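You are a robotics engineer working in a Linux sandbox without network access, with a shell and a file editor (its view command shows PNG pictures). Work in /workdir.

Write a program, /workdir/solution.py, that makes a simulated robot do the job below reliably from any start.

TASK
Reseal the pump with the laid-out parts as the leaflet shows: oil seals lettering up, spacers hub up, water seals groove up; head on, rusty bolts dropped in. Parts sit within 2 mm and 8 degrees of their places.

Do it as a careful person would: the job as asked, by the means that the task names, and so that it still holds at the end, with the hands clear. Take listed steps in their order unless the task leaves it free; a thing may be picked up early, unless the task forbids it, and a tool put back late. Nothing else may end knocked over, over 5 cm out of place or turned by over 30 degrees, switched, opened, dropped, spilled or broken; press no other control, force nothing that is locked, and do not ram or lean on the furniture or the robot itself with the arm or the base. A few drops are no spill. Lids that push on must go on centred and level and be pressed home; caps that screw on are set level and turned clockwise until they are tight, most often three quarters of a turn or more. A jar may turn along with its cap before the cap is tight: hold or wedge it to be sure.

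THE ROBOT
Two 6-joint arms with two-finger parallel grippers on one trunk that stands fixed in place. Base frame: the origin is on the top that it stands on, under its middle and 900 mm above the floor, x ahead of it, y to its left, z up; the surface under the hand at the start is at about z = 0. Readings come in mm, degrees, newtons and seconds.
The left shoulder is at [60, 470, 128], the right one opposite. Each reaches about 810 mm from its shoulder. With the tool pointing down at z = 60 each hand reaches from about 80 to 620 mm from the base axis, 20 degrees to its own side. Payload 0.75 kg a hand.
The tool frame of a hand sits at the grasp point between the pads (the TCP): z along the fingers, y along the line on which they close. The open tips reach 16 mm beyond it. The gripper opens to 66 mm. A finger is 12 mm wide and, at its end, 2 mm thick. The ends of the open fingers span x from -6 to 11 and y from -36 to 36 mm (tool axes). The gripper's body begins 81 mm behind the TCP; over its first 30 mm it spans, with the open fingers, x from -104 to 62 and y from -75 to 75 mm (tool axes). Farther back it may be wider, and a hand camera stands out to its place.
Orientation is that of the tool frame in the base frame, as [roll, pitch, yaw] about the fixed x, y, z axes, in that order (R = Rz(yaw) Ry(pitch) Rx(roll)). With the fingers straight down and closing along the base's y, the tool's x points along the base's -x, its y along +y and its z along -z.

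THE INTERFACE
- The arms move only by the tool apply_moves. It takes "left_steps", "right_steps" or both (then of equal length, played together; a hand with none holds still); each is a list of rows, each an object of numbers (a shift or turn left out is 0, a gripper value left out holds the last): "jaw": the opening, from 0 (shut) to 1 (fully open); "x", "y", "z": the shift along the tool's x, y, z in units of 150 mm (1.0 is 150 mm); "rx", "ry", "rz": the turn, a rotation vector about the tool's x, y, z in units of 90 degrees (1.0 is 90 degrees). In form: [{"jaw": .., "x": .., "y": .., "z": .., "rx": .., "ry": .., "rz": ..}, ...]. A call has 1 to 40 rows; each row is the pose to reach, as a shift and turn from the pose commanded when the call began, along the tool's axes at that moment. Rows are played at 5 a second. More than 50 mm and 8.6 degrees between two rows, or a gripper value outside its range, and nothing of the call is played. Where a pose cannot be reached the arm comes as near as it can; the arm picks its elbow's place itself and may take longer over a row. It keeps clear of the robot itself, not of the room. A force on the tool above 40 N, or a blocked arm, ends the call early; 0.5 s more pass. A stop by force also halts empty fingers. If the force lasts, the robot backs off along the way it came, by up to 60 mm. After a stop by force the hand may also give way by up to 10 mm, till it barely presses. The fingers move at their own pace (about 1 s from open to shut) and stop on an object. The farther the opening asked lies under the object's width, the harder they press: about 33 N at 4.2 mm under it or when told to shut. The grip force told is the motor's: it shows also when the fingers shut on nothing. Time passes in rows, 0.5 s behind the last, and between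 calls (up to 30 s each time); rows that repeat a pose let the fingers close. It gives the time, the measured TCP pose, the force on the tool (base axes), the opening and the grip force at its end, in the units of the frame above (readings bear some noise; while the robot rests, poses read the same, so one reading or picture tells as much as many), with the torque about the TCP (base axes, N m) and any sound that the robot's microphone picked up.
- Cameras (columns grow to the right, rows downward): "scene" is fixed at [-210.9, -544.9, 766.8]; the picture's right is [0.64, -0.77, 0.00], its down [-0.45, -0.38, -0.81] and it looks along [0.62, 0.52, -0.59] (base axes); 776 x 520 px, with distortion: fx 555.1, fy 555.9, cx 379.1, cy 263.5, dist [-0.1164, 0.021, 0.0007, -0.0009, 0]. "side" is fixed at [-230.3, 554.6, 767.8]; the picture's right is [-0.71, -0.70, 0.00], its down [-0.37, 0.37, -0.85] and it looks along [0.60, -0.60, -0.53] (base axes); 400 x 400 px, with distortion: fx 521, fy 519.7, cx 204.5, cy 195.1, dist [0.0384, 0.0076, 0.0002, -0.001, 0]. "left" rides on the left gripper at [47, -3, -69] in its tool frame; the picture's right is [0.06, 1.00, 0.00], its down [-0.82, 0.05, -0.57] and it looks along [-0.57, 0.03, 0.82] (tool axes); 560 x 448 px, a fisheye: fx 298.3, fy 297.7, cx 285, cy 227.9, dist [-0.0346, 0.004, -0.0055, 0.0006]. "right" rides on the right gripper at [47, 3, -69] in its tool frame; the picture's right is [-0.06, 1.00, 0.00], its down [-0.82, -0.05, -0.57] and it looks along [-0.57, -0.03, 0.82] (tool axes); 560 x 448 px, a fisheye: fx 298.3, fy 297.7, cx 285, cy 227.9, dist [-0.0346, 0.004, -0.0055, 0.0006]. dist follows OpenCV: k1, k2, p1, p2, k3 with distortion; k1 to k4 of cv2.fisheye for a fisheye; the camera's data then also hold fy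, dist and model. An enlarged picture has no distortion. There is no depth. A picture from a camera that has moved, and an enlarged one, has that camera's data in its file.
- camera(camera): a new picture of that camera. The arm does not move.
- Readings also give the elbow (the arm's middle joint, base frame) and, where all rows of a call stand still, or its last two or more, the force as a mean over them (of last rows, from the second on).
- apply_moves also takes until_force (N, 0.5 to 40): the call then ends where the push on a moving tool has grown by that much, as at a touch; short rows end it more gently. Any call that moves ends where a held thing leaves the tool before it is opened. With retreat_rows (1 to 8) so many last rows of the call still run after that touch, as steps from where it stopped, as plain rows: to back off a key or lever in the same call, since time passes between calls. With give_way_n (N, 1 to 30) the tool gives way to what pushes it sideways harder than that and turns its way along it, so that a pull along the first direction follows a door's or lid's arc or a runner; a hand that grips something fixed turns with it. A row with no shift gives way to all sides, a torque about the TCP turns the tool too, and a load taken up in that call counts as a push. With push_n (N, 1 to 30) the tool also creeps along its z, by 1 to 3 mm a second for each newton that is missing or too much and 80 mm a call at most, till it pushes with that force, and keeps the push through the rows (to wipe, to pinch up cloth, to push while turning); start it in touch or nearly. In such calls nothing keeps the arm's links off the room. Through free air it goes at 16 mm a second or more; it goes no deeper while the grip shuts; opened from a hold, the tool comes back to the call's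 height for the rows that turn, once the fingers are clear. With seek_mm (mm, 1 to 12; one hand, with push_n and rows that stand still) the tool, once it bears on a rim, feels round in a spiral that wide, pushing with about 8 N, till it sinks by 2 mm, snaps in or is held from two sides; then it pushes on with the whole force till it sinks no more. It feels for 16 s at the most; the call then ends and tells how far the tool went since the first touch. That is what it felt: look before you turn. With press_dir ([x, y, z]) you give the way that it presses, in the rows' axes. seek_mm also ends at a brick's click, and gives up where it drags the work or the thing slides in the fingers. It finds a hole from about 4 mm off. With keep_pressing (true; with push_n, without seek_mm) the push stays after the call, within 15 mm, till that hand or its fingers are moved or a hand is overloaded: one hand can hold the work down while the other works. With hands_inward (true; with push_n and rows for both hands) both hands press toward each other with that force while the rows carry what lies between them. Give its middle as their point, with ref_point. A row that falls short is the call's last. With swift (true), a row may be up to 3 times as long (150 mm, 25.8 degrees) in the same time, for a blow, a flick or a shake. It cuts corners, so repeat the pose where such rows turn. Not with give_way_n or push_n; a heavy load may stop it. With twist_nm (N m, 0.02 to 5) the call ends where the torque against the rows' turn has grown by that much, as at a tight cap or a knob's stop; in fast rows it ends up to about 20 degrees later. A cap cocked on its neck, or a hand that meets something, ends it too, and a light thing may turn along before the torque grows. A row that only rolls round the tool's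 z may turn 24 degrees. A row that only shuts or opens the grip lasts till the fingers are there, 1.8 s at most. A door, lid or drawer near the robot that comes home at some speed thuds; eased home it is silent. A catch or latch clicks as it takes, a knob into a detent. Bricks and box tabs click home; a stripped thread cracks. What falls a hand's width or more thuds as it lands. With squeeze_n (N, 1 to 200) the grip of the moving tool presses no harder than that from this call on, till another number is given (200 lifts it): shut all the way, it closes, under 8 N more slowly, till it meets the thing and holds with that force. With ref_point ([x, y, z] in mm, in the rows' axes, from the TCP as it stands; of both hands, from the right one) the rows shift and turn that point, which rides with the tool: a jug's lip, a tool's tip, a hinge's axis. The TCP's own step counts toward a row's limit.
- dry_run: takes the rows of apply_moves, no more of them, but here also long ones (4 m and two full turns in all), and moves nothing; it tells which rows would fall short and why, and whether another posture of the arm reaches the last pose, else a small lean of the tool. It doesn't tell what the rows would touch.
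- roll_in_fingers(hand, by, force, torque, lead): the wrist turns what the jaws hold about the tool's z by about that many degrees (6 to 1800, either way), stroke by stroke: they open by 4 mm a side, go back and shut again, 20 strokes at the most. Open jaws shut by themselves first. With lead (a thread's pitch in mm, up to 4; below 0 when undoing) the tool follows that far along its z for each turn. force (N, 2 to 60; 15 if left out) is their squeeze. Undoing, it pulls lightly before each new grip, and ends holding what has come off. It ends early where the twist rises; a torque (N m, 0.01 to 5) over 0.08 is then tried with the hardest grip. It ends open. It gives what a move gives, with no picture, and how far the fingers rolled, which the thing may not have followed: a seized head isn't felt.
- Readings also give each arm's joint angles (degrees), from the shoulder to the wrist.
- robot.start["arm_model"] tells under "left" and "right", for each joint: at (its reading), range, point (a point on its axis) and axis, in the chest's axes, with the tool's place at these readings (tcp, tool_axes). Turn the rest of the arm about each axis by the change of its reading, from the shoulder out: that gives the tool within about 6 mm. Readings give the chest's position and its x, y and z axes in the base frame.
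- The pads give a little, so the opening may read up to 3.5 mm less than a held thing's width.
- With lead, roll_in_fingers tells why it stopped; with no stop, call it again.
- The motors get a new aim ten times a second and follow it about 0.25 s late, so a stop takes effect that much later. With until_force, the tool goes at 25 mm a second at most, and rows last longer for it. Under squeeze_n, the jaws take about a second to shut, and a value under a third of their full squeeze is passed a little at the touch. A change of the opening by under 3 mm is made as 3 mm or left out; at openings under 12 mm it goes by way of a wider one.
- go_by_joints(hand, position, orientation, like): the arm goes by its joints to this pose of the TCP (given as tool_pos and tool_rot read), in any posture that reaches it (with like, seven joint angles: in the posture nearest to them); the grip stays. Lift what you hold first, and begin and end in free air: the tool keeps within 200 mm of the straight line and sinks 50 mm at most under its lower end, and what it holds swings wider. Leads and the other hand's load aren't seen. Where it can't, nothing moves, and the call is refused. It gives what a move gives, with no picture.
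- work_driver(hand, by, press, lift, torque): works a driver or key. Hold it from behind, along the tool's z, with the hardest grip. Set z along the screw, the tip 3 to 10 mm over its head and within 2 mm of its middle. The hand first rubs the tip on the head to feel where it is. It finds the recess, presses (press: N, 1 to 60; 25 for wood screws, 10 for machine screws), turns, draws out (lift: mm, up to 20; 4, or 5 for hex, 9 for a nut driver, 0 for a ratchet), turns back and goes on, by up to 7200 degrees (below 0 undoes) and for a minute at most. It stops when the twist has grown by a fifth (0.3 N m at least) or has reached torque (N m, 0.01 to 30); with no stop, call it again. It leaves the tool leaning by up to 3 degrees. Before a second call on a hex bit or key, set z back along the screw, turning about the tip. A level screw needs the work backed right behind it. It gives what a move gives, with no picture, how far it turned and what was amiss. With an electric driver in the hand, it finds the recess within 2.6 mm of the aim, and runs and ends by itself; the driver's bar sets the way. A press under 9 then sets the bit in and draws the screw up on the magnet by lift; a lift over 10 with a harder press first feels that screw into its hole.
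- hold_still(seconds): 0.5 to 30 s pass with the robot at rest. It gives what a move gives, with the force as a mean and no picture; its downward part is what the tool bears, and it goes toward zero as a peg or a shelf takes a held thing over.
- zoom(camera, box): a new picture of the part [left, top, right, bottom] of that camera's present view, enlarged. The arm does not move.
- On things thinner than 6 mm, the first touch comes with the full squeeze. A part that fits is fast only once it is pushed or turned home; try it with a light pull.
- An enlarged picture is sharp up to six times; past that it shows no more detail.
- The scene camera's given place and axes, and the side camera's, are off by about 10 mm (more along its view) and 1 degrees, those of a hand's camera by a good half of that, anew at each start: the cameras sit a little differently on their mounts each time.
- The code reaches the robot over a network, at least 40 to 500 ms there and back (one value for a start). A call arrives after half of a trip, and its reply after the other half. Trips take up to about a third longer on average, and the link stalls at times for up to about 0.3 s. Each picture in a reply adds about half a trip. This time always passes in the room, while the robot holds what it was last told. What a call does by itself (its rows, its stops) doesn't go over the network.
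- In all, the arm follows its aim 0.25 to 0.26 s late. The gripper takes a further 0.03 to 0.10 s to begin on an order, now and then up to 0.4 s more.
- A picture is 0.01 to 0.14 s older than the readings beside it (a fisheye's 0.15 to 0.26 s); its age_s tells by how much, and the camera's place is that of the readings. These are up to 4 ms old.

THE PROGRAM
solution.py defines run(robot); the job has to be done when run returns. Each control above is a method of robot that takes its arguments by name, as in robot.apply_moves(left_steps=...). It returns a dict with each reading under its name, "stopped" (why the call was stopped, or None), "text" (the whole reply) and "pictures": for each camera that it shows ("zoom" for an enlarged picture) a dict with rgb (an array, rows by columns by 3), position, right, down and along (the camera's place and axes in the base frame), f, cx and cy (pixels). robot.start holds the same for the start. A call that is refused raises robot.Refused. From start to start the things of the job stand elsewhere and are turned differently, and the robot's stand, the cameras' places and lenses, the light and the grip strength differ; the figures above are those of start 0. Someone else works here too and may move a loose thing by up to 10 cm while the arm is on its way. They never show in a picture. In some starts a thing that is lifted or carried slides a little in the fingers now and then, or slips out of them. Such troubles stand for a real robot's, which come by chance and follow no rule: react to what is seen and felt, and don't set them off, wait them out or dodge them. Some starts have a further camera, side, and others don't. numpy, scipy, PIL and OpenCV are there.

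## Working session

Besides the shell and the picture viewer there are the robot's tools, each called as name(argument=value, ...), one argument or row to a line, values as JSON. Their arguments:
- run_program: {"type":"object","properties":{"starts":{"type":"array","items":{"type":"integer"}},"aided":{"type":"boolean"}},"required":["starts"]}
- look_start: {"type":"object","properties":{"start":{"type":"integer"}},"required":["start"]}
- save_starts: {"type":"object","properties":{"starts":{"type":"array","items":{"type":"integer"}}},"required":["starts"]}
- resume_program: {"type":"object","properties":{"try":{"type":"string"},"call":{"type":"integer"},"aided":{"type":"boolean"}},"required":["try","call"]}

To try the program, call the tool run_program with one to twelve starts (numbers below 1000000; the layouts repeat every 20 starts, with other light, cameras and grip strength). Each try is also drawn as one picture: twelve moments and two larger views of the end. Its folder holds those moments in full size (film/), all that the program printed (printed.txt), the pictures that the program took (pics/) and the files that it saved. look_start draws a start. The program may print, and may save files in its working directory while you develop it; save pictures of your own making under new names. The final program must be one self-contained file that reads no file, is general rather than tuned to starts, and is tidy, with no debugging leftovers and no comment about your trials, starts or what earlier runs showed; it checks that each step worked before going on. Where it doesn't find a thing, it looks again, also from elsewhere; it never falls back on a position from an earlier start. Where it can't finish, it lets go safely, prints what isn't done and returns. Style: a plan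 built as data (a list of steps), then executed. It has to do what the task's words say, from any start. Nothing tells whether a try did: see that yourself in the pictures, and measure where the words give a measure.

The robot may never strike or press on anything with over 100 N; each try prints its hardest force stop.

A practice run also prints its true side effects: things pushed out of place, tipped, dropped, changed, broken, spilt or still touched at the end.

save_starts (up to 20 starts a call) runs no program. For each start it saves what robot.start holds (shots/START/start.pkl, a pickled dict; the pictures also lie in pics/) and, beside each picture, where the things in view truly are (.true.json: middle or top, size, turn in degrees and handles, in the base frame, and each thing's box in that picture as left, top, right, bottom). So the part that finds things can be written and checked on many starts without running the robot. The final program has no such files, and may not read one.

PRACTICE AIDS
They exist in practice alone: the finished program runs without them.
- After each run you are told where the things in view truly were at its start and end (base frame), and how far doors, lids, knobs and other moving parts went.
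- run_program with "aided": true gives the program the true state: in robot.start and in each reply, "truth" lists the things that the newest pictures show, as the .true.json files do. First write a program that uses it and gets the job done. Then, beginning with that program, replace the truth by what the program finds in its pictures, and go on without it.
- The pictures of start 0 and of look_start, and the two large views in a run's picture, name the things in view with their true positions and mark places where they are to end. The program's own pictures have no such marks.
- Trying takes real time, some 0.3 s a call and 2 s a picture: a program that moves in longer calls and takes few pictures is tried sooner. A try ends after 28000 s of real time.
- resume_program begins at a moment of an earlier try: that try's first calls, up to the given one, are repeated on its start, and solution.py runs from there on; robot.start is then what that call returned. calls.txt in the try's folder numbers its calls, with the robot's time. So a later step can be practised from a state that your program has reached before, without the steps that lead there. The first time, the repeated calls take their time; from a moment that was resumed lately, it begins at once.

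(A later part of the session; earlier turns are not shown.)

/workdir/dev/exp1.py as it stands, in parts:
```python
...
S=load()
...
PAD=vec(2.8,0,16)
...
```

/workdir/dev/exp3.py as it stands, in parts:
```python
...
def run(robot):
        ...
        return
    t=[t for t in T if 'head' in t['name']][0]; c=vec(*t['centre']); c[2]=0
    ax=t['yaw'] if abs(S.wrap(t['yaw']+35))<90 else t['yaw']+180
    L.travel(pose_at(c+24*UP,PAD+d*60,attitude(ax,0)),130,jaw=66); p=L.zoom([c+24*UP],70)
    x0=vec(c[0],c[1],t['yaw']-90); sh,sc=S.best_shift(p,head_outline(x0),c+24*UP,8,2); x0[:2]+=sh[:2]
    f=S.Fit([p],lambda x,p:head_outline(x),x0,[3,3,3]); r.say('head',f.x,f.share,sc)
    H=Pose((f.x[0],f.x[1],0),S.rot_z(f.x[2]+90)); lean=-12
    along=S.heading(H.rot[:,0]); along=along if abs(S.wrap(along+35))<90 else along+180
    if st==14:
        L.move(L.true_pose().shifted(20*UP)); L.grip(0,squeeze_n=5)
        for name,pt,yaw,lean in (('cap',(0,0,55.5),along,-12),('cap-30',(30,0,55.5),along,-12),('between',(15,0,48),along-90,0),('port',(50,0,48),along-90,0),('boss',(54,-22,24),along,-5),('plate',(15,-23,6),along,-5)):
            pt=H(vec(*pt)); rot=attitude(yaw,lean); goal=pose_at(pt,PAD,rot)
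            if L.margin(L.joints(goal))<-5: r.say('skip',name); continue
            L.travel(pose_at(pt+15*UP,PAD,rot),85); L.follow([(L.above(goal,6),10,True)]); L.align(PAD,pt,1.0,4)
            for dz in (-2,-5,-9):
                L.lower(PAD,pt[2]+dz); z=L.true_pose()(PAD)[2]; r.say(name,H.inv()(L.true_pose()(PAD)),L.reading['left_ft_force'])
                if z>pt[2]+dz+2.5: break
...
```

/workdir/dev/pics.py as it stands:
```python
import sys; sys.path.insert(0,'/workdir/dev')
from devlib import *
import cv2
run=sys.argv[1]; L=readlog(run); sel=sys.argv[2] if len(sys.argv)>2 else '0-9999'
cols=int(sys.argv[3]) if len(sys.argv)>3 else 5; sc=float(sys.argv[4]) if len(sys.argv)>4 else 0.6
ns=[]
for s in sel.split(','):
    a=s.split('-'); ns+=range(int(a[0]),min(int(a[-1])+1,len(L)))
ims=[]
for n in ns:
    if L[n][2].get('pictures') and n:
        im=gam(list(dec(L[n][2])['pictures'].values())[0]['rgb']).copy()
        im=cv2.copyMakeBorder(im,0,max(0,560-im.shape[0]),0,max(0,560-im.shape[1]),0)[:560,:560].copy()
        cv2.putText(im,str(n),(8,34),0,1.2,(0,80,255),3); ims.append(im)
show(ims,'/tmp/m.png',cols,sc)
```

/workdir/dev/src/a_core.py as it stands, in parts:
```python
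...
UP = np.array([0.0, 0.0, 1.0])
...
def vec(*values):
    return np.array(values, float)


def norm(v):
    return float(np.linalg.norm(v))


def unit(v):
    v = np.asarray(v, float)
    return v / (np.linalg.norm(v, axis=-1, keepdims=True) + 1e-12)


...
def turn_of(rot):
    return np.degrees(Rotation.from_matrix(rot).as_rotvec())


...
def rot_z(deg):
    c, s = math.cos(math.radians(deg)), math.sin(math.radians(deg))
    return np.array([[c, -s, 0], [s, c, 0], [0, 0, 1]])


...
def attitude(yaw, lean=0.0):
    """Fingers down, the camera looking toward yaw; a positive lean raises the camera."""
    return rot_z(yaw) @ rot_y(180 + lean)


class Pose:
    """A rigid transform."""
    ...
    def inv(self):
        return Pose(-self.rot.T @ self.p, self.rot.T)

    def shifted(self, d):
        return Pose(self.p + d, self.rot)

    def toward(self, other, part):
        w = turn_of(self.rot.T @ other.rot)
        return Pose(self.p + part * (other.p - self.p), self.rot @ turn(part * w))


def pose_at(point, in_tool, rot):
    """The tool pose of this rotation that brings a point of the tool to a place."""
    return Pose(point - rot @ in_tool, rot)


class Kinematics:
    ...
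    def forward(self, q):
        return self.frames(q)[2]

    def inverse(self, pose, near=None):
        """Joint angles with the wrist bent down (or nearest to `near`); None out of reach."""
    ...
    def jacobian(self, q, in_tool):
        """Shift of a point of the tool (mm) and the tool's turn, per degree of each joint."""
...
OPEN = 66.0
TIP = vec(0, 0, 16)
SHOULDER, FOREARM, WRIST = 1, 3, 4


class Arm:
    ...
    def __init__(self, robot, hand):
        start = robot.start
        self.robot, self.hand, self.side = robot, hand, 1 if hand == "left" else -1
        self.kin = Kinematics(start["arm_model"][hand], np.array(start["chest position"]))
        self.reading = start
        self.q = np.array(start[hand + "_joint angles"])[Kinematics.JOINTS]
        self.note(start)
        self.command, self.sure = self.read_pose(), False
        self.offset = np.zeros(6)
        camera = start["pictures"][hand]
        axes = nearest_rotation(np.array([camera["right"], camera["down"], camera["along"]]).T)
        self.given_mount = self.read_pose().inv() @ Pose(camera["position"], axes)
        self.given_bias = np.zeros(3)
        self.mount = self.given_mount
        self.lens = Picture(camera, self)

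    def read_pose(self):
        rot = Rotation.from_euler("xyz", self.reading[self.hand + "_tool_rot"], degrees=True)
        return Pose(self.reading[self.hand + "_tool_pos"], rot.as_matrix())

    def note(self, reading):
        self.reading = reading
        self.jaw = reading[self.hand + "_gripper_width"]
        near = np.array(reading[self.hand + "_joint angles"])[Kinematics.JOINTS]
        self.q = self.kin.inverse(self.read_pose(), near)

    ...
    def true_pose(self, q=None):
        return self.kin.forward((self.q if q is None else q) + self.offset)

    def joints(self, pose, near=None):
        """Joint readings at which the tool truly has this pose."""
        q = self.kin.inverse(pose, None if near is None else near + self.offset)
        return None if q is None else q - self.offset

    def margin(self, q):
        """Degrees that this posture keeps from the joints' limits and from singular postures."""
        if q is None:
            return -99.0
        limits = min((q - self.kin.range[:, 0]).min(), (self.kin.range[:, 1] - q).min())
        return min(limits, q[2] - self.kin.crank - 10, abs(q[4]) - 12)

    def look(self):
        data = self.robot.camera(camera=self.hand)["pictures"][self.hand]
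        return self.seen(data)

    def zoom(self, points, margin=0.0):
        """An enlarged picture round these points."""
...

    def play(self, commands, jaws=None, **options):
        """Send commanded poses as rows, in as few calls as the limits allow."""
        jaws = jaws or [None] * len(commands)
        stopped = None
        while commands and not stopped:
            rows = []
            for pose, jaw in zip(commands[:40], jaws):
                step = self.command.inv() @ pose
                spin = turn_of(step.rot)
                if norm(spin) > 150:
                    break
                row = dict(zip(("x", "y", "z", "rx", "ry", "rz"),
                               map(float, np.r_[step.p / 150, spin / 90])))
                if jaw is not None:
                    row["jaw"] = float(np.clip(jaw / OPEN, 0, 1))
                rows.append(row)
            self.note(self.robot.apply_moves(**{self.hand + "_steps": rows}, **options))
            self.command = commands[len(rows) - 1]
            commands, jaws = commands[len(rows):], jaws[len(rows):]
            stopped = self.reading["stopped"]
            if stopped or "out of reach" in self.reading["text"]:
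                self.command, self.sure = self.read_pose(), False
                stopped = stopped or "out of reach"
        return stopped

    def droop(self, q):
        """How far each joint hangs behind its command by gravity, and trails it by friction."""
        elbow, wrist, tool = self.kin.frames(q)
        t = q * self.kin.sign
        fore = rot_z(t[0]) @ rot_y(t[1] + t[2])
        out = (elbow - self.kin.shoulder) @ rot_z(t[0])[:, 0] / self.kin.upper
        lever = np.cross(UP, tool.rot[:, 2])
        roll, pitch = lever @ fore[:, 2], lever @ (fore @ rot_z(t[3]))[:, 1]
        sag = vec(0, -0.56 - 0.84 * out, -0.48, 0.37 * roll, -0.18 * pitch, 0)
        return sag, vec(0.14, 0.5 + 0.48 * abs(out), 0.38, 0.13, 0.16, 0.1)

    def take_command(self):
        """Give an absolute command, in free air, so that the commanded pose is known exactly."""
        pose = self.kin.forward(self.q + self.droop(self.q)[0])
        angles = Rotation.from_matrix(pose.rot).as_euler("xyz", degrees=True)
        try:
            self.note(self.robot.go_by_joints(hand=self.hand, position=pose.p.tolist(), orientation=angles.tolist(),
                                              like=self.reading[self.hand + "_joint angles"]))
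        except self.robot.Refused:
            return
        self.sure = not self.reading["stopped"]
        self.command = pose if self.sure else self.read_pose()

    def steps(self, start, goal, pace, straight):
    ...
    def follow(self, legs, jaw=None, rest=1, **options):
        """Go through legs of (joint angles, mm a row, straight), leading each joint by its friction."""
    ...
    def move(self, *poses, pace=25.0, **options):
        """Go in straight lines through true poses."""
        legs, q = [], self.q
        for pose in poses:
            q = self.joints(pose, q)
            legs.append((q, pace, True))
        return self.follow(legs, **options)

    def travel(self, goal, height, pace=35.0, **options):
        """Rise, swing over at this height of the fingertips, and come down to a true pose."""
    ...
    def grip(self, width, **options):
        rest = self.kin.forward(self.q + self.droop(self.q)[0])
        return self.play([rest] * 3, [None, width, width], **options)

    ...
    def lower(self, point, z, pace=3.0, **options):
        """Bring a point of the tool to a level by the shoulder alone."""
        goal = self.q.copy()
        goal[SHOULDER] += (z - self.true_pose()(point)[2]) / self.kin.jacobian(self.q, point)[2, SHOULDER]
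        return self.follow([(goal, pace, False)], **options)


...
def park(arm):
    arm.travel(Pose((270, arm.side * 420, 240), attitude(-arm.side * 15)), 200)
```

```bash
cd /workdir; python - <<'E'
f='dev/src/a_core.py'; s=open(f).read()
old=s[s.index('    def play(self, commands, jaws=None, **options):'):s.index('    def droop(self, q):')]
new='''    def play(self, poses, jaws, **options):
        """Send commanded poses as rows, in as few calls as the limits allow; gives why it stopped."""
        queue, last = [], self.command
        for pose, jaw in zip(poses, jaws):
            count = math.ceil(max(norm(pose.p - last.p) / 48, norm(turn_of(last.rot.T @ pose.rot)) / 8, 1))
            queue += [(last.toward(pose, (k + 1) / count), jaw) for k in range(count)]
            last = pose
        stopped = None
        while queue and not stopped:
            rows = []
            for pose, jaw in queue[:40]:
                step = self.command.inv() @ pose
                spin = turn_of(step.rot)
                if norm(spin) > 150:
                    break
                row = dict(zip(("x", "y", "z", "rx", "ry", "rz"),
                               map(float, np.r_[step.p / 150, spin / 90])))
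                if jaw is not None:
                    row["jaw"] = float(np.clip(jaw / OPEN, 0, 1))
                rows.append(row)
            self.note(self.robot.apply_moves(**{self.hand + "_steps": rows}, **options))
            self.command, queue = queue[len(rows) - 1][0], queue[len(rows):]
            stopped = self.reading["stopped"] or ("out of reach" in self.reading["text"] and "out of reach")
        if stopped:
            self.take_command()
        return stopped

'''
s=s.replace(old,new)
s=s.replace('''        return sag, vec(0.14, 0.5 + 0.48 * abs(out), 0.38, 0.13, 0.16, 0.1)
''','''        friction = vec(0.14, 0.5 + 0.48 * abs(out), 0.38, 0.13, 0.16, 0.1)
        if self.load:
            extra = self.load * self.kin.jacobian(q, TIP)[2] * 57.3 / 1000 / STIFFNESS
            sag, friction = sag + extra, friction + 0.3 * np.abs(extra)
        return sag, friction
''')
s=s.replace("SHOULDER, FOREARM, WRIST = 1, 3, 4\n","SHOULDER, FOREARM, WRIST = 1, 3, 4\nSTIFFNESS = vec(0.75, 4.6, 4.0, 0.25, 0.65, 0.18)  # N m a degree\n")
s=s.replace("self.command, self.sure = self.read_pose(), False\n        self.offset","self.command, self.load = self.read_pose(), 0.0\n        self.offset")
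s=s.replace('''        except self.robot.Refused:
            return
        self.sure = not self.reading["stopped"]
        self.command = pose if self.sure else self.read_pose()
''','''        except self.robot.Refused:
            pass
        self.command = pose
''')
s=s.replace('"""Give an absolute command, in free air, so that the commanded pose is known exactly."""','"""Give an absolute command for the present posture, so that the commanded pose is known."""')
open(f,'w').write(s)
f='dev/exp3.py'; s=open(f).read()
s=s[:s.index('    if st==14:')]+'''    lean=-25
    pt=H(vec(0,0,37)); goal=pose_at(pt,PAD,attitude(along,lean)); L.travel(goal.shifted(8*UP),80,jaw=42); L.move(goal,pace=5); L.grip(0,squeeze_n=200)
    r.say('held',L.jaw,H.inv()(L.true_pose()(PAD))); L.look(); h=L.true_pose().inv()@H; L.load=7.
    up=L.true_pose().shifted(vec(-8,8,40)); L.move(up,pace=8); r.say('lifted',L.true_pose().p-up.p,L.reading['left_ft_force'],L.jaw); L.look()
    show=Pose((400,120,230),S.rot_z(-90-along)@up.rot); L.travel(show,200,pace=20); r.say('show',L.true_pose().p-show.p,L.jaw); L.look()
    for j in (1,2,4):
        for dq in (3,-3,-3,3):
            q=L.q.copy(); q[j]+=dq; L.follow([(q,8,False)]); r.say('joint',j,dq,L.q-q,L.kin.inverse(L.command,L.q)-L.q,L.reading['left_ft_force'])
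    under=(L.true_pose()@h).p
    for lean in (-85,-100,-115):
        pose=pose_at(under,PAD+unit(PAD-R.mount.p)*80,attitude(70,lean)); q=R.joints(pose); r.say('margin',R.margin(q),q,pose.p)
        if q is None or pose.p[2]<90: continue
        R.travel(pose,150); R.look(); R.zoom([under],60)
    S.park(R)
    L.travel(goal.shifted(vec(-4,4,12)),150,pace=20); L.lower(PAD,36); L.load=0.; L.grip(45); L.move(L.true_pose().shifted(50*UP))
'''
open(f,'w').write(s)
E
cp dev/exp3.py solution.py
```

```text
(no output)
```

run_program(
  starts=[0,1,8],
)

```text
start 0: the program ran to its end; ended at 85 s after 35 calls; force stops 0; side effects: none; picture: runs/014_start0/film.png
truly, at the start (base frame, mm): oil seal middle [211.0, -197.0, 2.0], turned 63.0 degrees; oil seal middle [441.0, 84.0, 2.0], turned 178.0 degrees; oil seal middle [355.0, 98.0, 2.0], turned 126.0 degrees; clean brass spacer middle [289.0, 27.0, 4.0], turned -12.0 degrees; clean brass spacer middle [439.0, 29.0, 4.0], turned 81.0 degrees; scuffed brass spacer middle [371.0, -260.0, 4.0], turned -100.0 degrees; water seal middle [343.0, -88.0, 4.0], turned -48.0 degrees; water seal middle [491.0, 51.0, 3.0], turned 167.0 degrees; water seal middle [265.0, -181.0, 3.0], turned -9.0 degrees; brass pump head middle [550.0, -29.0, 24.0], turned -9.0 degrees; rusty bolt middle [423.0, -32.0, 4.0], turned -19.0 degrees; rusty bolt middle [350.0, 10.0, 4.0], turned 0.0 degrees; rusty bolt middle [278.0, -18.0, 4.0], turned -179.0 degrees; rusty bolt middle [223.0, 19.0, 4.0], turned -124.0 degrees; rusty bolt middle [215.0, -69.0, 4.0], turned -72.0 degrees; right pump plunger middle [390.0, 180.0, 84.0], slid to -3.5 (shut -4.0, open 4.0)
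truly, at the end (base frame, mm): oil seal middle [211.0, -197.0, 2.0], turned 63.0 degrees; oil seal middle [441.0, 84.0, 2.0], turned 178.0 degrees; oil seal middle [355.0, 98.0, 2.0], turned 126.0 degrees; clean brass spacer middle [289.0, 27.0, 4.0], turned -12.0 degrees; clean brass spacer middle [439.0, 29.0, 4.0], turned 81.0 degrees; scuffed brass spacer middle [371.0, -260.0, 4.0], turned -100.0 degrees; water seal middle [343.0, -88.0, 4.0], turned -48.0 degrees; water seal middle [491.0, 51.0, 3.0], turned 167.0 degrees; water seal middle [265.0, -181.0, 3.0], turned -9.0 degrees; brass pump head middle [550.0, -29.0, 24.0], turned -9.0 degrees; rusty bolt middle [423.0, -32.0, 4.0], turned -19.0 degrees; rusty bolt middle [350.0, 10.0, 4.0], turned 0.0 degrees; rusty bolt middle [278.0, -18.0, 4.0], turned -179.0 degrees; rusty bolt middle [223.0, 19.0, 4.0], turned -124.0 degrees; rusty bolt middle [215.0, -69.0, 4.0], turned -72.0 degrees; hex key middle [280.0, 85.0, 3.0], turned -10.0 degrees
truly, parts that move: right pump plunger slides from -4 (shut) to 4 (open) mm: -3.5 at the start, -3.5 to -3.5 on the way, -3.5 at the end

start 1: the program ran to its end; ended at 73 s after 31 calls; force stops 0; side effects: none; picture: runs/014_start1/film.png
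truly, at the start (base frame, mm): oil seal middle [324.0, -214.0, 2.0], turned -2.0 degrees; oil seal middle [276.0, -209.0, 2.0], turned 106.0 degrees; oil seal middle [318.0, -80.0, 4.0], turned 34.0 degrees; clean brass spacer middle [543.0, -61.0, 4.0], turned -45.0 degrees; clean brass spacer middle [452.0, 40.0, 4.0], turned 134.0 degrees; scuffed brass spacer middle [463.0, -279.0, 4.0], turned 82.0 degrees; water seal middle [217.0, 67.0, 3.0], turned -147.0 degrees; water seal middle [390.0, -218.0, 3.0], turned 125.0 degrees; water seal middle [365.0, 61.0, 3.0], turned -22.0 degrees; brass pump head middle [561.0, 75.0, 24.0], turned 42.0 degrees; rusty bolt middle [475.0, -30.0, 4.0], turned 13.0 degrees; rusty bolt middle [322.0, 21.0, 4.0], turned -4.0 degrees; rusty bolt middle [285.0, -20.0, 4.0], turned -172.0 degrees; rusty bolt middle [227.0, 15.0, 4.0], turned -86.0 degrees; rusty bolt middle [319.0, -133.0, 4.0], turned -80.0 degrees; right pump plunger middle [390.0, 180.0, 84.0], slid to -3.5 (shut -4.0, open 4.0)
truly, at the end (base frame, mm): oil seal middle [324.0, -214.0, 2.0], turned -2.0 degrees; oil seal middle [276.0, -209.0, 2.0], turned 106.0 degrees; oil seal middle [318.0, -80.0, 4.0], turned 34.0 degrees; clean brass spacer middle [543.0, -61.0, 4.0], turned -45.0 degrees; clean brass spacer middle [452.0, 40.0, 4.0], turned 134.0 degrees; scuffed brass spacer middle [463.0, -279.0, 4.0], turned 82.0 degrees; water seal middle [217.0, 67.0, 3.0], turned -147.0 degrees; water seal middle [390.0, -218.0, 3.0], turned 125.0 degrees; water seal middle [365.0, 61.0, 3.0], turned -22.0 degrees; brass pump head middle [561.0, 75.0, 24.0], turned 42.0 degrees; rusty bolt middle [475.0, -30.0, 4.0], turned 13.0 degrees; rusty bolt middle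 [322.0, 21.0, 4.0], turned -4.0 degrees; rusty bolt middle [285.0, -20.0, 4.0], turned -172.0 degrees; rusty bolt middle [227.0, 15.0, 4.0], turned -86.0 degrees; rusty bolt middle [319.0, -133.0, 4.0], turned -80.0 degrees; hex key middle [280.0, 85.0, 3.0], turned -10.0 degrees
truly, parts that move: right pump plunger slides from -4 (shut) to 4 (open) mm: -3.5 at the start, -3.5 to -3.5 on the way, -3.5 at the end

start 8: the program ran to its end; ended at 55 s after 35 calls; force stops 4, the hardest at 40 N; side effects: none; picture: runs/014_start8/film.png
truly, at the start (base frame, mm): oil seal middle [471.0, 186.0, 2.0], turned 75.0 degrees; oil seal middle [554.0, 6.0, 2.0], turned -28.0 degrees; oil seal middle [399.0, -120.0, 2.0], turned -103.0 degrees; clean brass spacer middle [268.0, 127.0, 4.0], turned -87.0 degrees; clean brass spacer middle [401.0, 112.0, 4.0], turned 98.0 degrees; scuffed brass spacer middle [561.0, 195.0, 4.0], turned -43.0 degrees; water seal middle [311.0, -42.0, 3.0], turned -63.0 degrees; water seal middle [264.0, 55.0, 3.0], turned -101.0 degrees; water seal middle [344.0, -104.0, 3.0], turned 137.0 degrees; brass pump head middle [509.0, 113.0, 24.0], turned 2.0 degrees; rusty bolt middle [494.0, 25.0, 4.0], turned 12.0 degrees; rusty bolt middle [329.0, 116.0, 4.0], turned -2.0 degrees; rusty bolt middle [270.0, 90.0, 4.0], turned 180.0 degrees; rusty bolt middle [219.0, 115.0, 4.0], turned -93.0 degrees; rusty bolt middle [222.0, 24.0, 4.0], turned -100.0 degrees; large o-ring middle [269.0, 14.0, 1.0], turned 20.0 degrees
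truly, at the end (base frame, mm): oil seal middle [470.0, 186.0, 2.0], turned 76.0 degrees; oil seal middle [554.0, 6.0, 2.0], turned -28.0 degrees; oil seal middle [399.0, -120.0, 2.0], turned -103.0 degrees; clean brass spacer middle [268.0, 127.0, 4.0], turned -87.0 degrees; clean brass spacer middle [401.0, 112.0, 4.0], turned 98.0 degrees; scuffed brass spacer middle [562.0, 214.0, 4.0], turned -48.0 degrees; water seal middle [311.0, -42.0, 3.0], turned -63.0 degrees; water seal middle [264.0, 55.0, 3.0], turned -101.0 degrees; water seal middle [344.0, -104.0, 3.0], turned 137.0 degrees; brass pump head middle [542.0, 162.0, 26.0], turned 3.0 degrees; rusty bolt middle [494.0, 25.0, 4.0], turned 12.0 degrees; rusty bolt middle [329.0, 116.0, 4.0], turned -2.0 degrees; rusty bolt middle [270.0, 90.0, 4.0], turned 180.0 degrees; rusty bolt middle [219.0, 115.0, 4.0], turned -93.0 degrees; rusty bolt middle [222.0, 24.0, 4.0], turned -100.0 degrees; valve plug middle [513.0, 160.0, 54.0], turned 3.0 degrees
truly, parts that move: right pump plunger slides from -4 (shut) to 4 (open) mm: -3.5 at the start, -3.5 to -3.5 on the way, -3.5 at the end
```

```bash
cd /workdir; cat runs/014_start8/out.txt | cut -c1-220; python dev/pics.py 014_start8 0-70 4 0.8; cp /tmp/m.png /tmp/m2.png; python dev/pics.py 014_start0 0-70 5 0.62
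```

```text
[5] head [510.55 108.55 -88.29] 0.45190635780907334 0.36704832315444946
[8] held 25.2 [-0.9  -0.1  36.32]
[10] STOPPED stopped in row 5 (left hand): the force on the tool passed its limit at 40 N (the readings are from after the stop); the commanded pose is now the measured one
[11] lifted [  6.39  -2.49 -38.57] [6.2, -5.9, -9.7] 25.2
[13] STOPPED stopped in row 5 (left hand): the force on the tool passed its limit at 40 N (the readings are from after the stop); the commanded pose is now the measured one
[14] show [ 106.09    0.83 -156.52] 25.2
[16] joint 1 3 [ 0.14 -1.   -0.09 -2.   -0.02  0.4 ] [-0.14  0.07 -0.94 -0.54 -0.14 -0.4 ] [-9.5, 9.2, 5.5]
[17] STOPPED stopped in row 4 (left hand): the force on the tool passed its limit at 40 N (the readings are from after the stop); the commanded pose is now the measured one
[18] joint 1 -3 [ 0.12  3.04  0.37 -3.06 -0.05  0.65] [-0.1  -2.09 -1.05 -1.45 -0.48 -0.25] [-7.2, 7.4, -11.2]
[19] STOPPED stopped in row 5 (left hand): the force on the tool passed its limit at 40 N (the readings are from after the stop); the commanded pose is now the measured one
[20] joint 1 -3 [ 0.02  3.12  0.42 -3.07 -0.12  0.65] [-0.05 -2.08 -1.09 -1.35 -0.03 -0.36] [0.6, -1.3, -9.0]
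[21] joint 1 3 [-0.06 -1.47 -0.6  -3.14  0.41  0.74] [ 0.06  0.53 -0.42 -0.02 -0.4  -0.74] [-12.8, 12.5, 9.7]
[22] joint 2 3 [ 0.71 -0.27 -1.24 -3.03 -0.07  1.24] [-0.71 -1.78  0.77 -0.36  0.17 -1.24] [12.8, -15.0, -0.3]
[23] joint 2 -3 [-0.08  0.04 -0.12 -2.39  0.01  0.21] [ 0.08 -2.13 -1.49 -1.32 -0.07 -0.21] [-7.3, 7.2, -11.0]
[24] joint 2 -3 [-0.01  0.1  -0.29 -2.41  0.05  0.44] [ 0.01 -2.21 -1.35 -1.54 -0.22 -0.44] [-7.1, 7.7, -12.6]
[25] joint 2 3 [ 0.51 -0.19  0.41 -3.23 -0.32  0.94] [-0.51 -1.9  -0.91 -0.84  0.3  -0.94] [11.1, -16.1, -5.0]
[26] joint 4 3 [ 0.06  0.09 -0.12 -2.6   0.12  0.57] [-0.06 -2.16 -0.92 -1.76  0.18 -0.57] [2.3, -1.8, -10.6]
[27] joint 4 -3 [-0.15  0.01 -0.05 -2.59  0.13  0.16] [ 0.15 -2.1  -1.01 -1.84 -0.25 -0.16] [-0.1, 0.1, -10.0]
[28] STOPPED stopped in row 3 (left hand): the held thing left the tool; the commanded pose is now the measured one
[29] joint 4 -3 [ 0.03 -0.07 -0.7  -7.82  0.16 -0.38] [ 0.04 -2.12 -0.78 -0.96  0.15  0.28] [3.0, -3.4, -6.5]
[30] joint 4 3 [ 0.   -0.03 -0.12 -4.75 -0.08  0.15] [-0.   -2.08 -0.97 -0.27  0.47 -0.15] [2.7, -4.0, -5.2]
[30] margin 3.4031438856908522 [  39.36   66.6    42.55  115.99   32.87 -120.72] [573.09  93.18  71.87]
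[30] margin -14.338399774899386 [  39.94   84.34   20.81  132.96   38.98 -132.64] [576.47 102.47  49.72]
[30] margin -99.0 None [581.7  116.83  30.88]
```

View /tmp/m2.png

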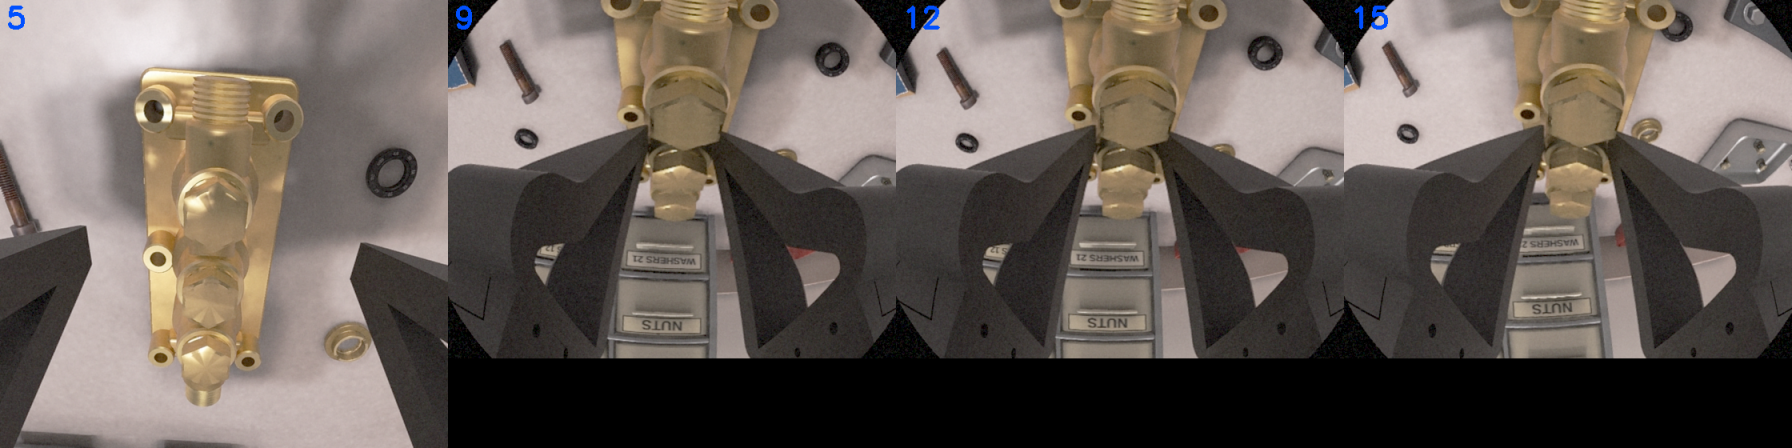

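View /tmp/m.png

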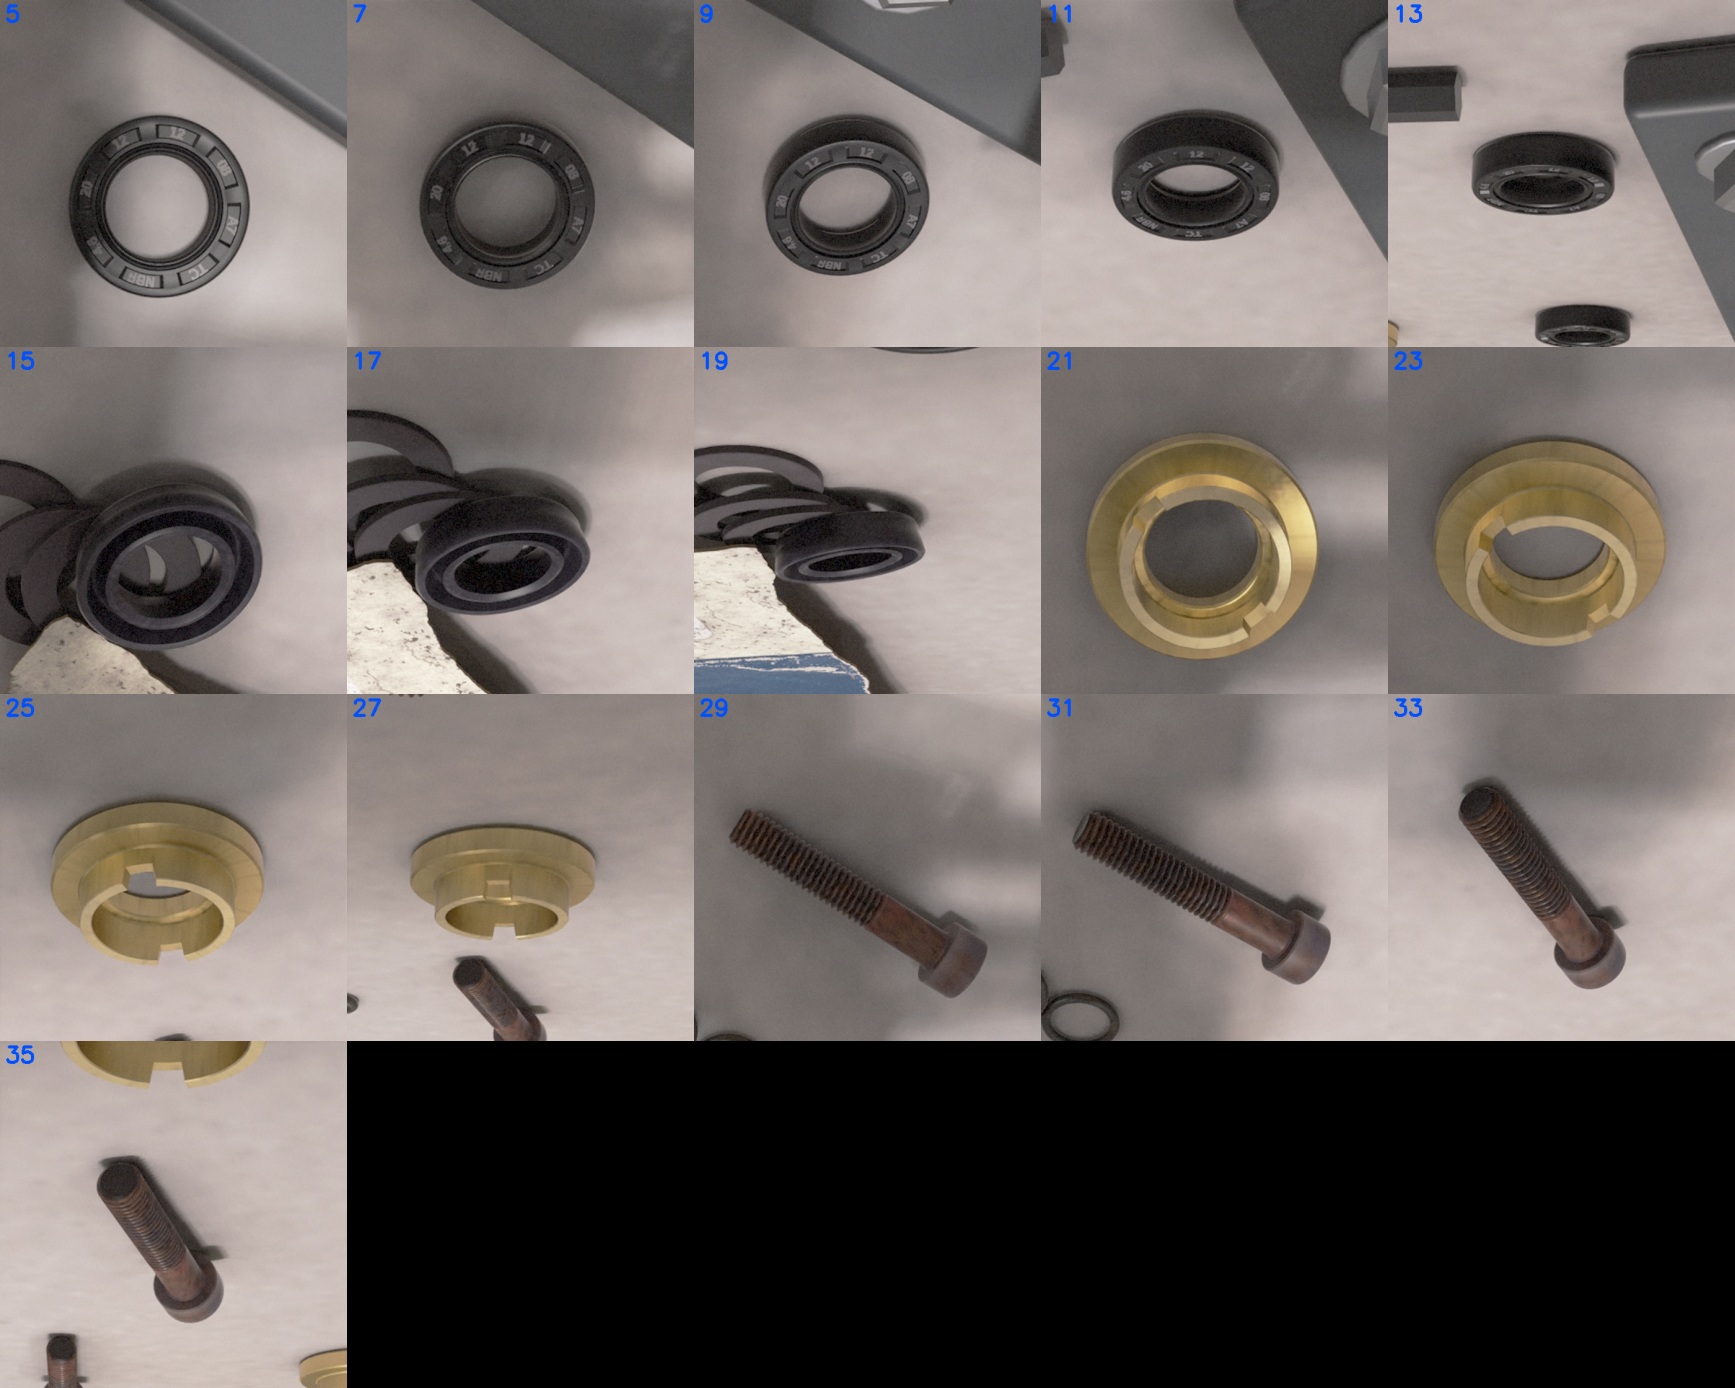

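```bash
cd /workdir; sed -i 's/STIFFNESS = vec(0.75, 4.6, 4.0, 0.25, 0.65, 0.18)/STIFFNESS = vec(0.75, 4.6, 4.0, 0.18, 0.65, 0.18)/' dev/src/a_core.py; python - <<'E'
f='dev/exp3.py'; s=open(f).read()
s=s[:s.index('    lean=-25')]+'''    lean=-25
    pt=H(vec(0,0,37)); goal=pose_at(pt,PAD,attitude(along,lean)); L.travel(goal.shifted(8*UP),80,jaw=42); L.move(goal,pace=5); L.grip(0,squeeze_n=200)
    r.say('held',L.jaw,H.inv()(L.true_pose()(PAD)),L.q); L.look(); h=L.true_pose().inv()@H; L.load=9.; q0=L.q.copy()
    def jog(j,dq,pace=6):
        q=L.q.copy(); q[j]+=dq; st=L.follow([(q,pace,False)]); L.load,w=0,L.load; sag=L.droop(L.q)[0]; L.load=w
        r.say('joint',j,dq,'err',L.q-q,'extra',L.kin.inverse(L.command,L.q)-L.q-sag,'F',L.reading['left_ft_force'],'z %.0f'%(L.true_pose()@h).p[2]); return st
    jog(1,0)
    for dq in (-3,-3,-4,-8,-8,3,-3):
        if jog(1,dq): return
    for dq in (4,8,-4,4):
        if jog(2,dq): return
    for j in (3,4,0):
        for dq in (4,-4): jog(j,dq)
    show=Pose((380,100,250),S.rot_z(-90-along)@goal.rot); q=L.joints(show); r.say(q,L.q)
    qq=q.copy(); qq[2]=L.q[2]
    if L.follow([(qq,15,False),(q,15,False)]): return
    r.say('show',L.true_pose().p-show.p,L.jaw); L.look()
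    for j in (1,2,3,4):
        for dq in (4,-4): jog(j,dq)
    under=(L.true_pose()@h).p
    for lean in (-85,-100,-115):
        pose=pose_at(under,PAD+unit(PAD-R.mount.p)*70,attitude(70,lean)); q=R.joints(pose); r.say('margin',R.margin(q),q,pose.p)
        if q is None or pose.p[2]<90: continue
        R.travel(pose,150); R.look(); R.zoom([under],60)
'''
open(f,'w').write(s)
E
cp dev/exp3.py solution.py
```

```text
(no output)
```

run_program(
  starts=[8],
)

```text
start 8: the program ran to its end; ended at 20 s after 12 calls; force stops 1, the hardest at 40 N; side effects: manifold is still touched; picture: runs/015_start8/film.png
truly, at the start (base frame, mm): oil seal middle [471.0, 186.0, 2.0], turned 75.0 degrees; oil seal middle [554.0, 6.0, 2.0], turned -28.0 degrees; oil seal middle [399.0, -120.0, 2.0], turned -103.0 degrees; clean brass spacer middle [268.0, 127.0, 4.0], turned -87.0 degrees; clean brass spacer middle [401.0, 112.0, 4.0], turned 98.0 degrees; scuffed brass spacer middle [561.0, 195.0, 4.0], turned -43.0 degrees; water seal middle [311.0, -42.0, 3.0], turned -63.0 degrees; water seal middle [264.0, 55.0, 3.0], turned -101.0 degrees; water seal middle [344.0, -104.0, 3.0], turned 137.0 degrees; brass pump head middle [509.0, 113.0, 24.0], turned 2.0 degrees; rusty bolt middle [494.0, 25.0, 4.0], turned 12.0 degrees; rusty bolt middle [329.0, 116.0, 4.0], turned -2.0 degrees; rusty bolt middle [270.0, 90.0, 4.0], turned 180.0 degrees; rusty bolt middle [219.0, 115.0, 4.0], turned -93.0 degrees; rusty bolt middle [222.0, 24.0, 4.0], turned -100.0 degrees; large o-ring middle [269.0, 14.0, 1.0], turned 20.0 degrees
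truly, at the end (base frame, mm): oil seal middle [471.0, 186.0, 2.0], turned 75.0 degrees; oil seal middle [554.0, 6.0, 2.0], turned -28.0 degrees; oil seal middle [399.0, -120.0, 2.0], turned -103.0 degrees; clean brass spacer middle [268.0, 127.0, 4.0], turned -87.0 degrees; clean brass spacer middle [401.0, 112.0, 4.0], turned 98.0 degrees; scuffed brass spacer middle [561.0, 195.0, 4.0], turned -43.0 degrees; water seal middle [311.0, -42.0, 3.0], turned -63.0 degrees; water seal middle [264.0, 55.0, 3.0], turned -101.0 degrees; water seal middle [344.0, -104.0, 3.0], turned 137.0 degrees; brass pump head middle [527.0, 128.0, 31.0], turned 0.0 degrees; rusty bolt middle [494.0, 25.0, 4.0], turned 12.0 degrees; rusty bolt middle [329.0, 116.0, 4.0], turned -2.0 degrees; rusty bolt middle [270.0, 90.0, 4.0], turned 180.0 degrees; rusty bolt middle [219.0, 115.0, 4.0], turned -93.0 degrees; rusty bolt middle [222.0, 24.0, 4.0], turned -100.0 degrees; valve plug middle [526.0, 125.0, 57.0], turned 0.0 degrees
truly, parts that move: right pump plunger slides from -4 (shut) to 4 (open) mm: -3.5 at the start, -3.5 to -3.5 on the way, -3.5 at the end
```

```bash
cd /workdir; cat runs/015_start8/out.txt | cut -c1-220; python dev/pics.py 015_start8 0-90 3 1
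```

```text
[5] head [510.75 108.39 -88.12] 0.4751575918868184 0.32695409655570984
[8] held 25.2 [-1.09 -0.02 36.79] [ 45.8   36.79  71.7  -24.49  57.39  54.64]
[10] joint 1 0 err [ 0.16  0.05  0.06 -2.78 -0.02  0.12] extra [-0.16 -1.17 -0.83 -0.78 -0.57 -0.12] F [1.7, -2.4, -11.3] z 2
[11] STOPPED stopped in row 6 (left hand): the force on the tool passed its limit at 40 N (the readings are from after the stop); the commanded pose is now the measured one
[12] joint 1 -3 err [ 0.08  3.21  0.3  -6.28 -0.46  0.56] extra [-0.02 -1.18 -0.7  -1.07 -0.34 -0.09] F [1.4, -1.9, -9.4] z 7
```

```bash
cd /workdir; python - <<'E'
f='dev/exp3.py'; s=open(f).read()
s=s[:s.index('    def jog(')]+'''    L.load=0.; c=L.q+L.droop(L.q)[0]
    def step(d,n=2):
        nonlocal c
        c=c+vec(*d,0,0,0); st=L.play([L.kin.forward(c)]*n,[None]*n)
        r.say(d,'q',L.q-q0,'extra',c-L.q-L.droop(L.q)[0],'F',L.reading['left_ft_force'],L.reading['left_wrist_torque'],'z %.0f'%(L.true_pose()@h).p[2]); return st
    for i in range(3): step((0,-.4,-.3))
    for i in range(14):
        if step((0,-.4,0)): return
    for i in range(10): step((0,0,-.3))
    for i in range(6): step((0,-1,0))
    for i in range(10): step((0,.5,0))
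    for i in range(10): step((0,0,.3))
'''
open('dev/exp3b.py','w').write(s)
E
cp dev/exp3b.py solution.py
```

```text
(no output)
```

run_program(
  starts=[8],
)

```text
start 8: the program ran to its end; ended at 29 s after 21 calls; force stops 1, the hardest at 40 N; side effects: manifold is still touched; picture: runs/016_start8/film.png
truly, at the start (base frame, mm): oil seal middle [471.0, 186.0, 2.0], turned 75.0 degrees; oil seal middle [554.0, 6.0, 2.0], turned -28.0 degrees; oil seal middle [399.0, -120.0, 2.0], turned -103.0 degrees; clean brass spacer middle [268.0, 127.0, 4.0], turned -87.0 degrees; clean brass spacer middle [401.0, 112.0, 4.0], turned 98.0 degrees; scuffed brass spacer middle [561.0, 195.0, 4.0], turned -43.0 degrees; water seal middle [311.0, -42.0, 3.0], turned -63.0 degrees; water seal middle [264.0, 55.0, 3.0], turned -101.0 degrees; water seal middle [344.0, -104.0, 3.0], turned 137.0 degrees; brass pump head middle [509.0, 113.0, 24.0], turned 2.0 degrees; rusty bolt middle [494.0, 25.0, 4.0], turned 12.0 degrees; rusty bolt middle [329.0, 116.0, 4.0], turned -2.0 degrees; rusty bolt middle [270.0, 90.0, 4.0], turned 180.0 degrees; rusty bolt middle [219.0, 115.0, 4.0], turned -93.0 degrees; rusty bolt middle [222.0, 24.0, 4.0], turned -100.0 degrees; large o-ring middle [269.0, 14.0, 1.0], turned 20.0 degrees
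truly, at the end (base frame, mm): oil seal middle [471.0, 186.0, 2.0], turned 75.0 degrees; oil seal middle [554.0, 6.0, 2.0], turned -28.0 degrees; oil seal middle [399.0, -120.0, 2.0], turned -103.0 degrees; clean brass spacer middle [268.0, 127.0, 4.0], turned -87.0 degrees; clean brass spacer middle [401.0, 112.0, 4.0], turned 98.0 degrees; scuffed brass spacer middle [561.0, 195.0, 4.0], turned -43.0 degrees; water seal middle [311.0, -42.0, 3.0], turned -63.0 degrees; water seal middle [264.0, 55.0, 3.0], turned -101.0 degrees; water seal middle [344.0, -104.0, 3.0], turned 137.0 degrees; brass pump head middle [506.0, 112.0, 24.0], turned 3.0 degrees; rusty bolt middle [494.0, 25.0, 4.0], turned 12.0 degrees; rusty bolt middle [329.0, 116.0, 4.0], turned -2.0 degrees; rusty bolt middle [270.0, 90.0, 4.0], turned 180.0 degrees; rusty bolt middle [219.0, 115.0, 4.0], turned -93.0 degrees; rusty bolt middle [222.0, 24.0, 4.0], turned -100.0 degrees; valve plug middle [506.0, 112.0, 51.0], turned 3.0 degrees
truly, parts that move: right pump plunger slides from -4 (shut) to 4 (open) mm: -3.5 at the start, -3.5 to -3.5 on the way, -3.5 at the end
```

```bash
cd /workdir; cat runs/016_start8/out.txt | cut -c1-220
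```

```text
[5] head [510.73 108.5  -88.47] 0.4300534745057424 0.3230903446674347
[8] held 25.2 [-0.83 -0.24 36.2 ] [ 45.88  37.11  71.2  -24.64  57.92  54.45]
[10] (0, -0.4, -0.3) q [-0.05  0.12 -0.19  0.11  0.07 -0.14] extra [ 0.05 -0.51 -0.11 -0.11 -0.07  0.14] F [9.0, -7.4, -1.3] [0.22, 0.26, 0.16] z -0
[11] (0, -0.4, -0.3) q [-0.02  0.14 -0.27  0.07  0.2   0.07] extra [ 0.02 -0.94 -0.33 -0.07 -0.2  -0.07] F [0.4, 0.2, -6.9] [-0.25, -0.17, -0.22] z -0
[12] (0, -0.4, -0.3) q [-0.03  0.11 -0.22  0.09  0.18  0.24] extra [ 0.03 -1.31 -0.68 -0.09 -0.18 -0.24] F [-1.7, -0.1, -8.8] [-0.1, -0.2, -0.11] z -0
[13] (0, -0.4, 0) q [-0.05  0.06 -0.13  0.16  0.07  0.19] extra [ 0.05 -1.65 -0.77 -0.16 -0.07 -0.19] F [7.2, -6.5, -10.7] [0.04, -0.03, -0.1] z 0
[14] (0, -0.4, 0) q [-0.05  0.04 -0.19  0.51  0.09 -0.04] extra [ 0.05 -2.04 -0.71 -0.51 -0.08  0.04] F [8.4, -9.5, -11.6] [0.25, -0.01, -0.01] z 0
[15] (0, -0.4, 0) q [-0.07 -0.03 -0.13  0.56  0.08  0.27] extra [ 0.07 -2.37 -0.77 -0.56 -0.08 -0.27] F [10.9, -11.1, -13.9] [-0.17, 0.12, -0.01] z 0
[16] (0, -0.4, 0) q [-0.1  -0.06 -0.1   0.55  0.25  0.16] extra [ 0.1  -2.74 -0.8  -0.55 -0.25 -0.16] F [5.8, -3.6, -17.1] [-0.17, -0.12, -0.07] z 0
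[17] (0, -0.4, 0) q [-0.08 -0.06 -0.21  0.69  0.37 -0.03] extra [ 0.08 -3.14 -0.69 -0.69 -0.37  0.03] F [6.4, -6.5, -18.3] [-0.01, -0.2, -0.14] z 1
[18] (0, -0.4, 0) q [-0.07 -0.12 -0.22  0.75  0.36 -0.26] extra [ 0.07 -3.49 -0.68 -0.75 -0.36  0.26] F [10.8, -11.3, -20.1] [-0.07, -0.22, -0.14] z 1
[19] (0, -0.4, 0) q [-0.07 -0.19 -0.17  0.73  0.28  0.02] extra [ 0.07 -3.81 -0.73 -0.73 -0.27 -0.02] F [15.6, -15.9, -22.5] [-0.15, 0.03, -0.03] z 2
[20] STOPPED stopped in row 2 (left hand): the force on the tool passed its limit at 40 N (the readings are from after the stop); the commanded pose is now the measured one
[21] (0, -0.4, 0) q [-0.01 -0.09 -0.15  1.07  0.43 -0.1 ] extra [ 0.01 -4.31 -0.75 -1.07 -0.43  0.1 ] F [4.2, -4.8, -1.3] [0.22, 0.25, 0.18] z 0
```

```bash
cd /workdir; python - <<'E'
f='dev/exp3b.py'; s=open(f).read()
s=s[:s.index('    for i in range(3): step((0,-.4,-.3))')]+'''    step((0,-1.5,-.6))
    for i in range(8): step((0,0,-.4))
    step((0,0,-2.5))
    for i in range(7): step((0,0,.4))
    for i in range(7): step((0,0,-.4))
    for i in range(5): step((0,.5,0))
    step((0,-2.5,-1.5))
    for i in range(12):
        if step((0,-.5,-.1)): return
'''
open('dev/exp3b.py','w').write(s)
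E
cp dev/exp3b.py solution.py
```

```text
(no output)
```

run_program(
  starts=[8],
)

```text
start 8: the program ran to its end; ended at 54 s after 43 calls; force stops 1, the hardest at 40 N; side effects: manifold is still touched; manifold does not stay where it was left; picture: runs/017_start8/film.png
truly, at the start (base frame, mm): oil seal middle [471.0, 186.0, 2.0], turned 75.0 degrees; oil seal middle [554.0, 6.0, 2.0], turned -28.0 degrees; oil seal middle [399.0, -120.0, 2.0], turned -103.0 degrees; clean brass spacer middle [268.0, 127.0, 4.0], turned -87.0 degrees; clean brass spacer middle [401.0, 112.0, 4.0], turned 98.0 degrees; scuffed brass spacer middle [561.0, 195.0, 4.0], turned -43.0 degrees; water seal middle [311.0, -42.0, 3.0], turned -63.0 degrees; water seal middle [264.0, 55.0, 3.0], turned -101.0 degrees; water seal middle [344.0, -104.0, 3.0], turned 137.0 degrees; brass pump head middle [509.0, 113.0, 24.0], turned 2.0 degrees; rusty bolt middle [494.0, 25.0, 4.0], turned 12.0 degrees; rusty bolt middle [329.0, 116.0, 4.0], turned -2.0 degrees; rusty bolt middle [270.0, 90.0, 4.0], turned 180.0 degrees; rusty bolt middle [219.0, 115.0, 4.0], turned -93.0 degrees; rusty bolt middle [222.0, 24.0, 4.0], turned -100.0 degrees; large o-ring middle [269.0, 14.0, 1.0], turned 20.0 degrees
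truly, at the end (base frame, mm): oil seal middle [471.0, 186.0, 2.0], turned 75.0 degrees; oil seal middle [554.0, 6.0, 2.0], turned -28.0 degrees; oil seal middle [399.0, -120.0, 2.0], turned -103.0 degrees; clean brass spacer middle [268.0, 127.0, 4.0], turned -87.0 degrees; clean brass spacer middle [401.0, 112.0, 4.0], turned 98.0 degrees; scuffed brass spacer middle [561.0, 195.0, 4.0], turned -43.0 degrees; water seal middle [311.0, -42.0, 3.0], turned -63.0 degrees; water seal middle [264.0, 55.0, 3.0], turned -101.0 degrees; water seal middle [344.0, -104.0, 3.0], turned 137.0 degrees; brass pump head middle [525.0, 90.0, 42.0], turned 3.0 degrees; rusty bolt middle [494.0, 25.0, 4.0], turned 12.0 degrees; rusty bolt middle [329.0, 116.0, 4.0], turned -2.0 degrees; rusty bolt middle [270.0, 90.0, 4.0], turned 180.0 degrees; rusty bolt middle [219.0, 115.0, 4.0], turned -93.0 degrees; rusty bolt middle [222.0, 24.0, 4.0], turned -100.0 degrees; valve plug middle [524.0, 92.0, 69.0], turned 3.0 degrees
truly, parts that move: right pump plunger slides from -4 (shut) to 4 (open) mm: -3.5 at the start, -3.5 to -3.5 on the way, -3.5 at the end
```

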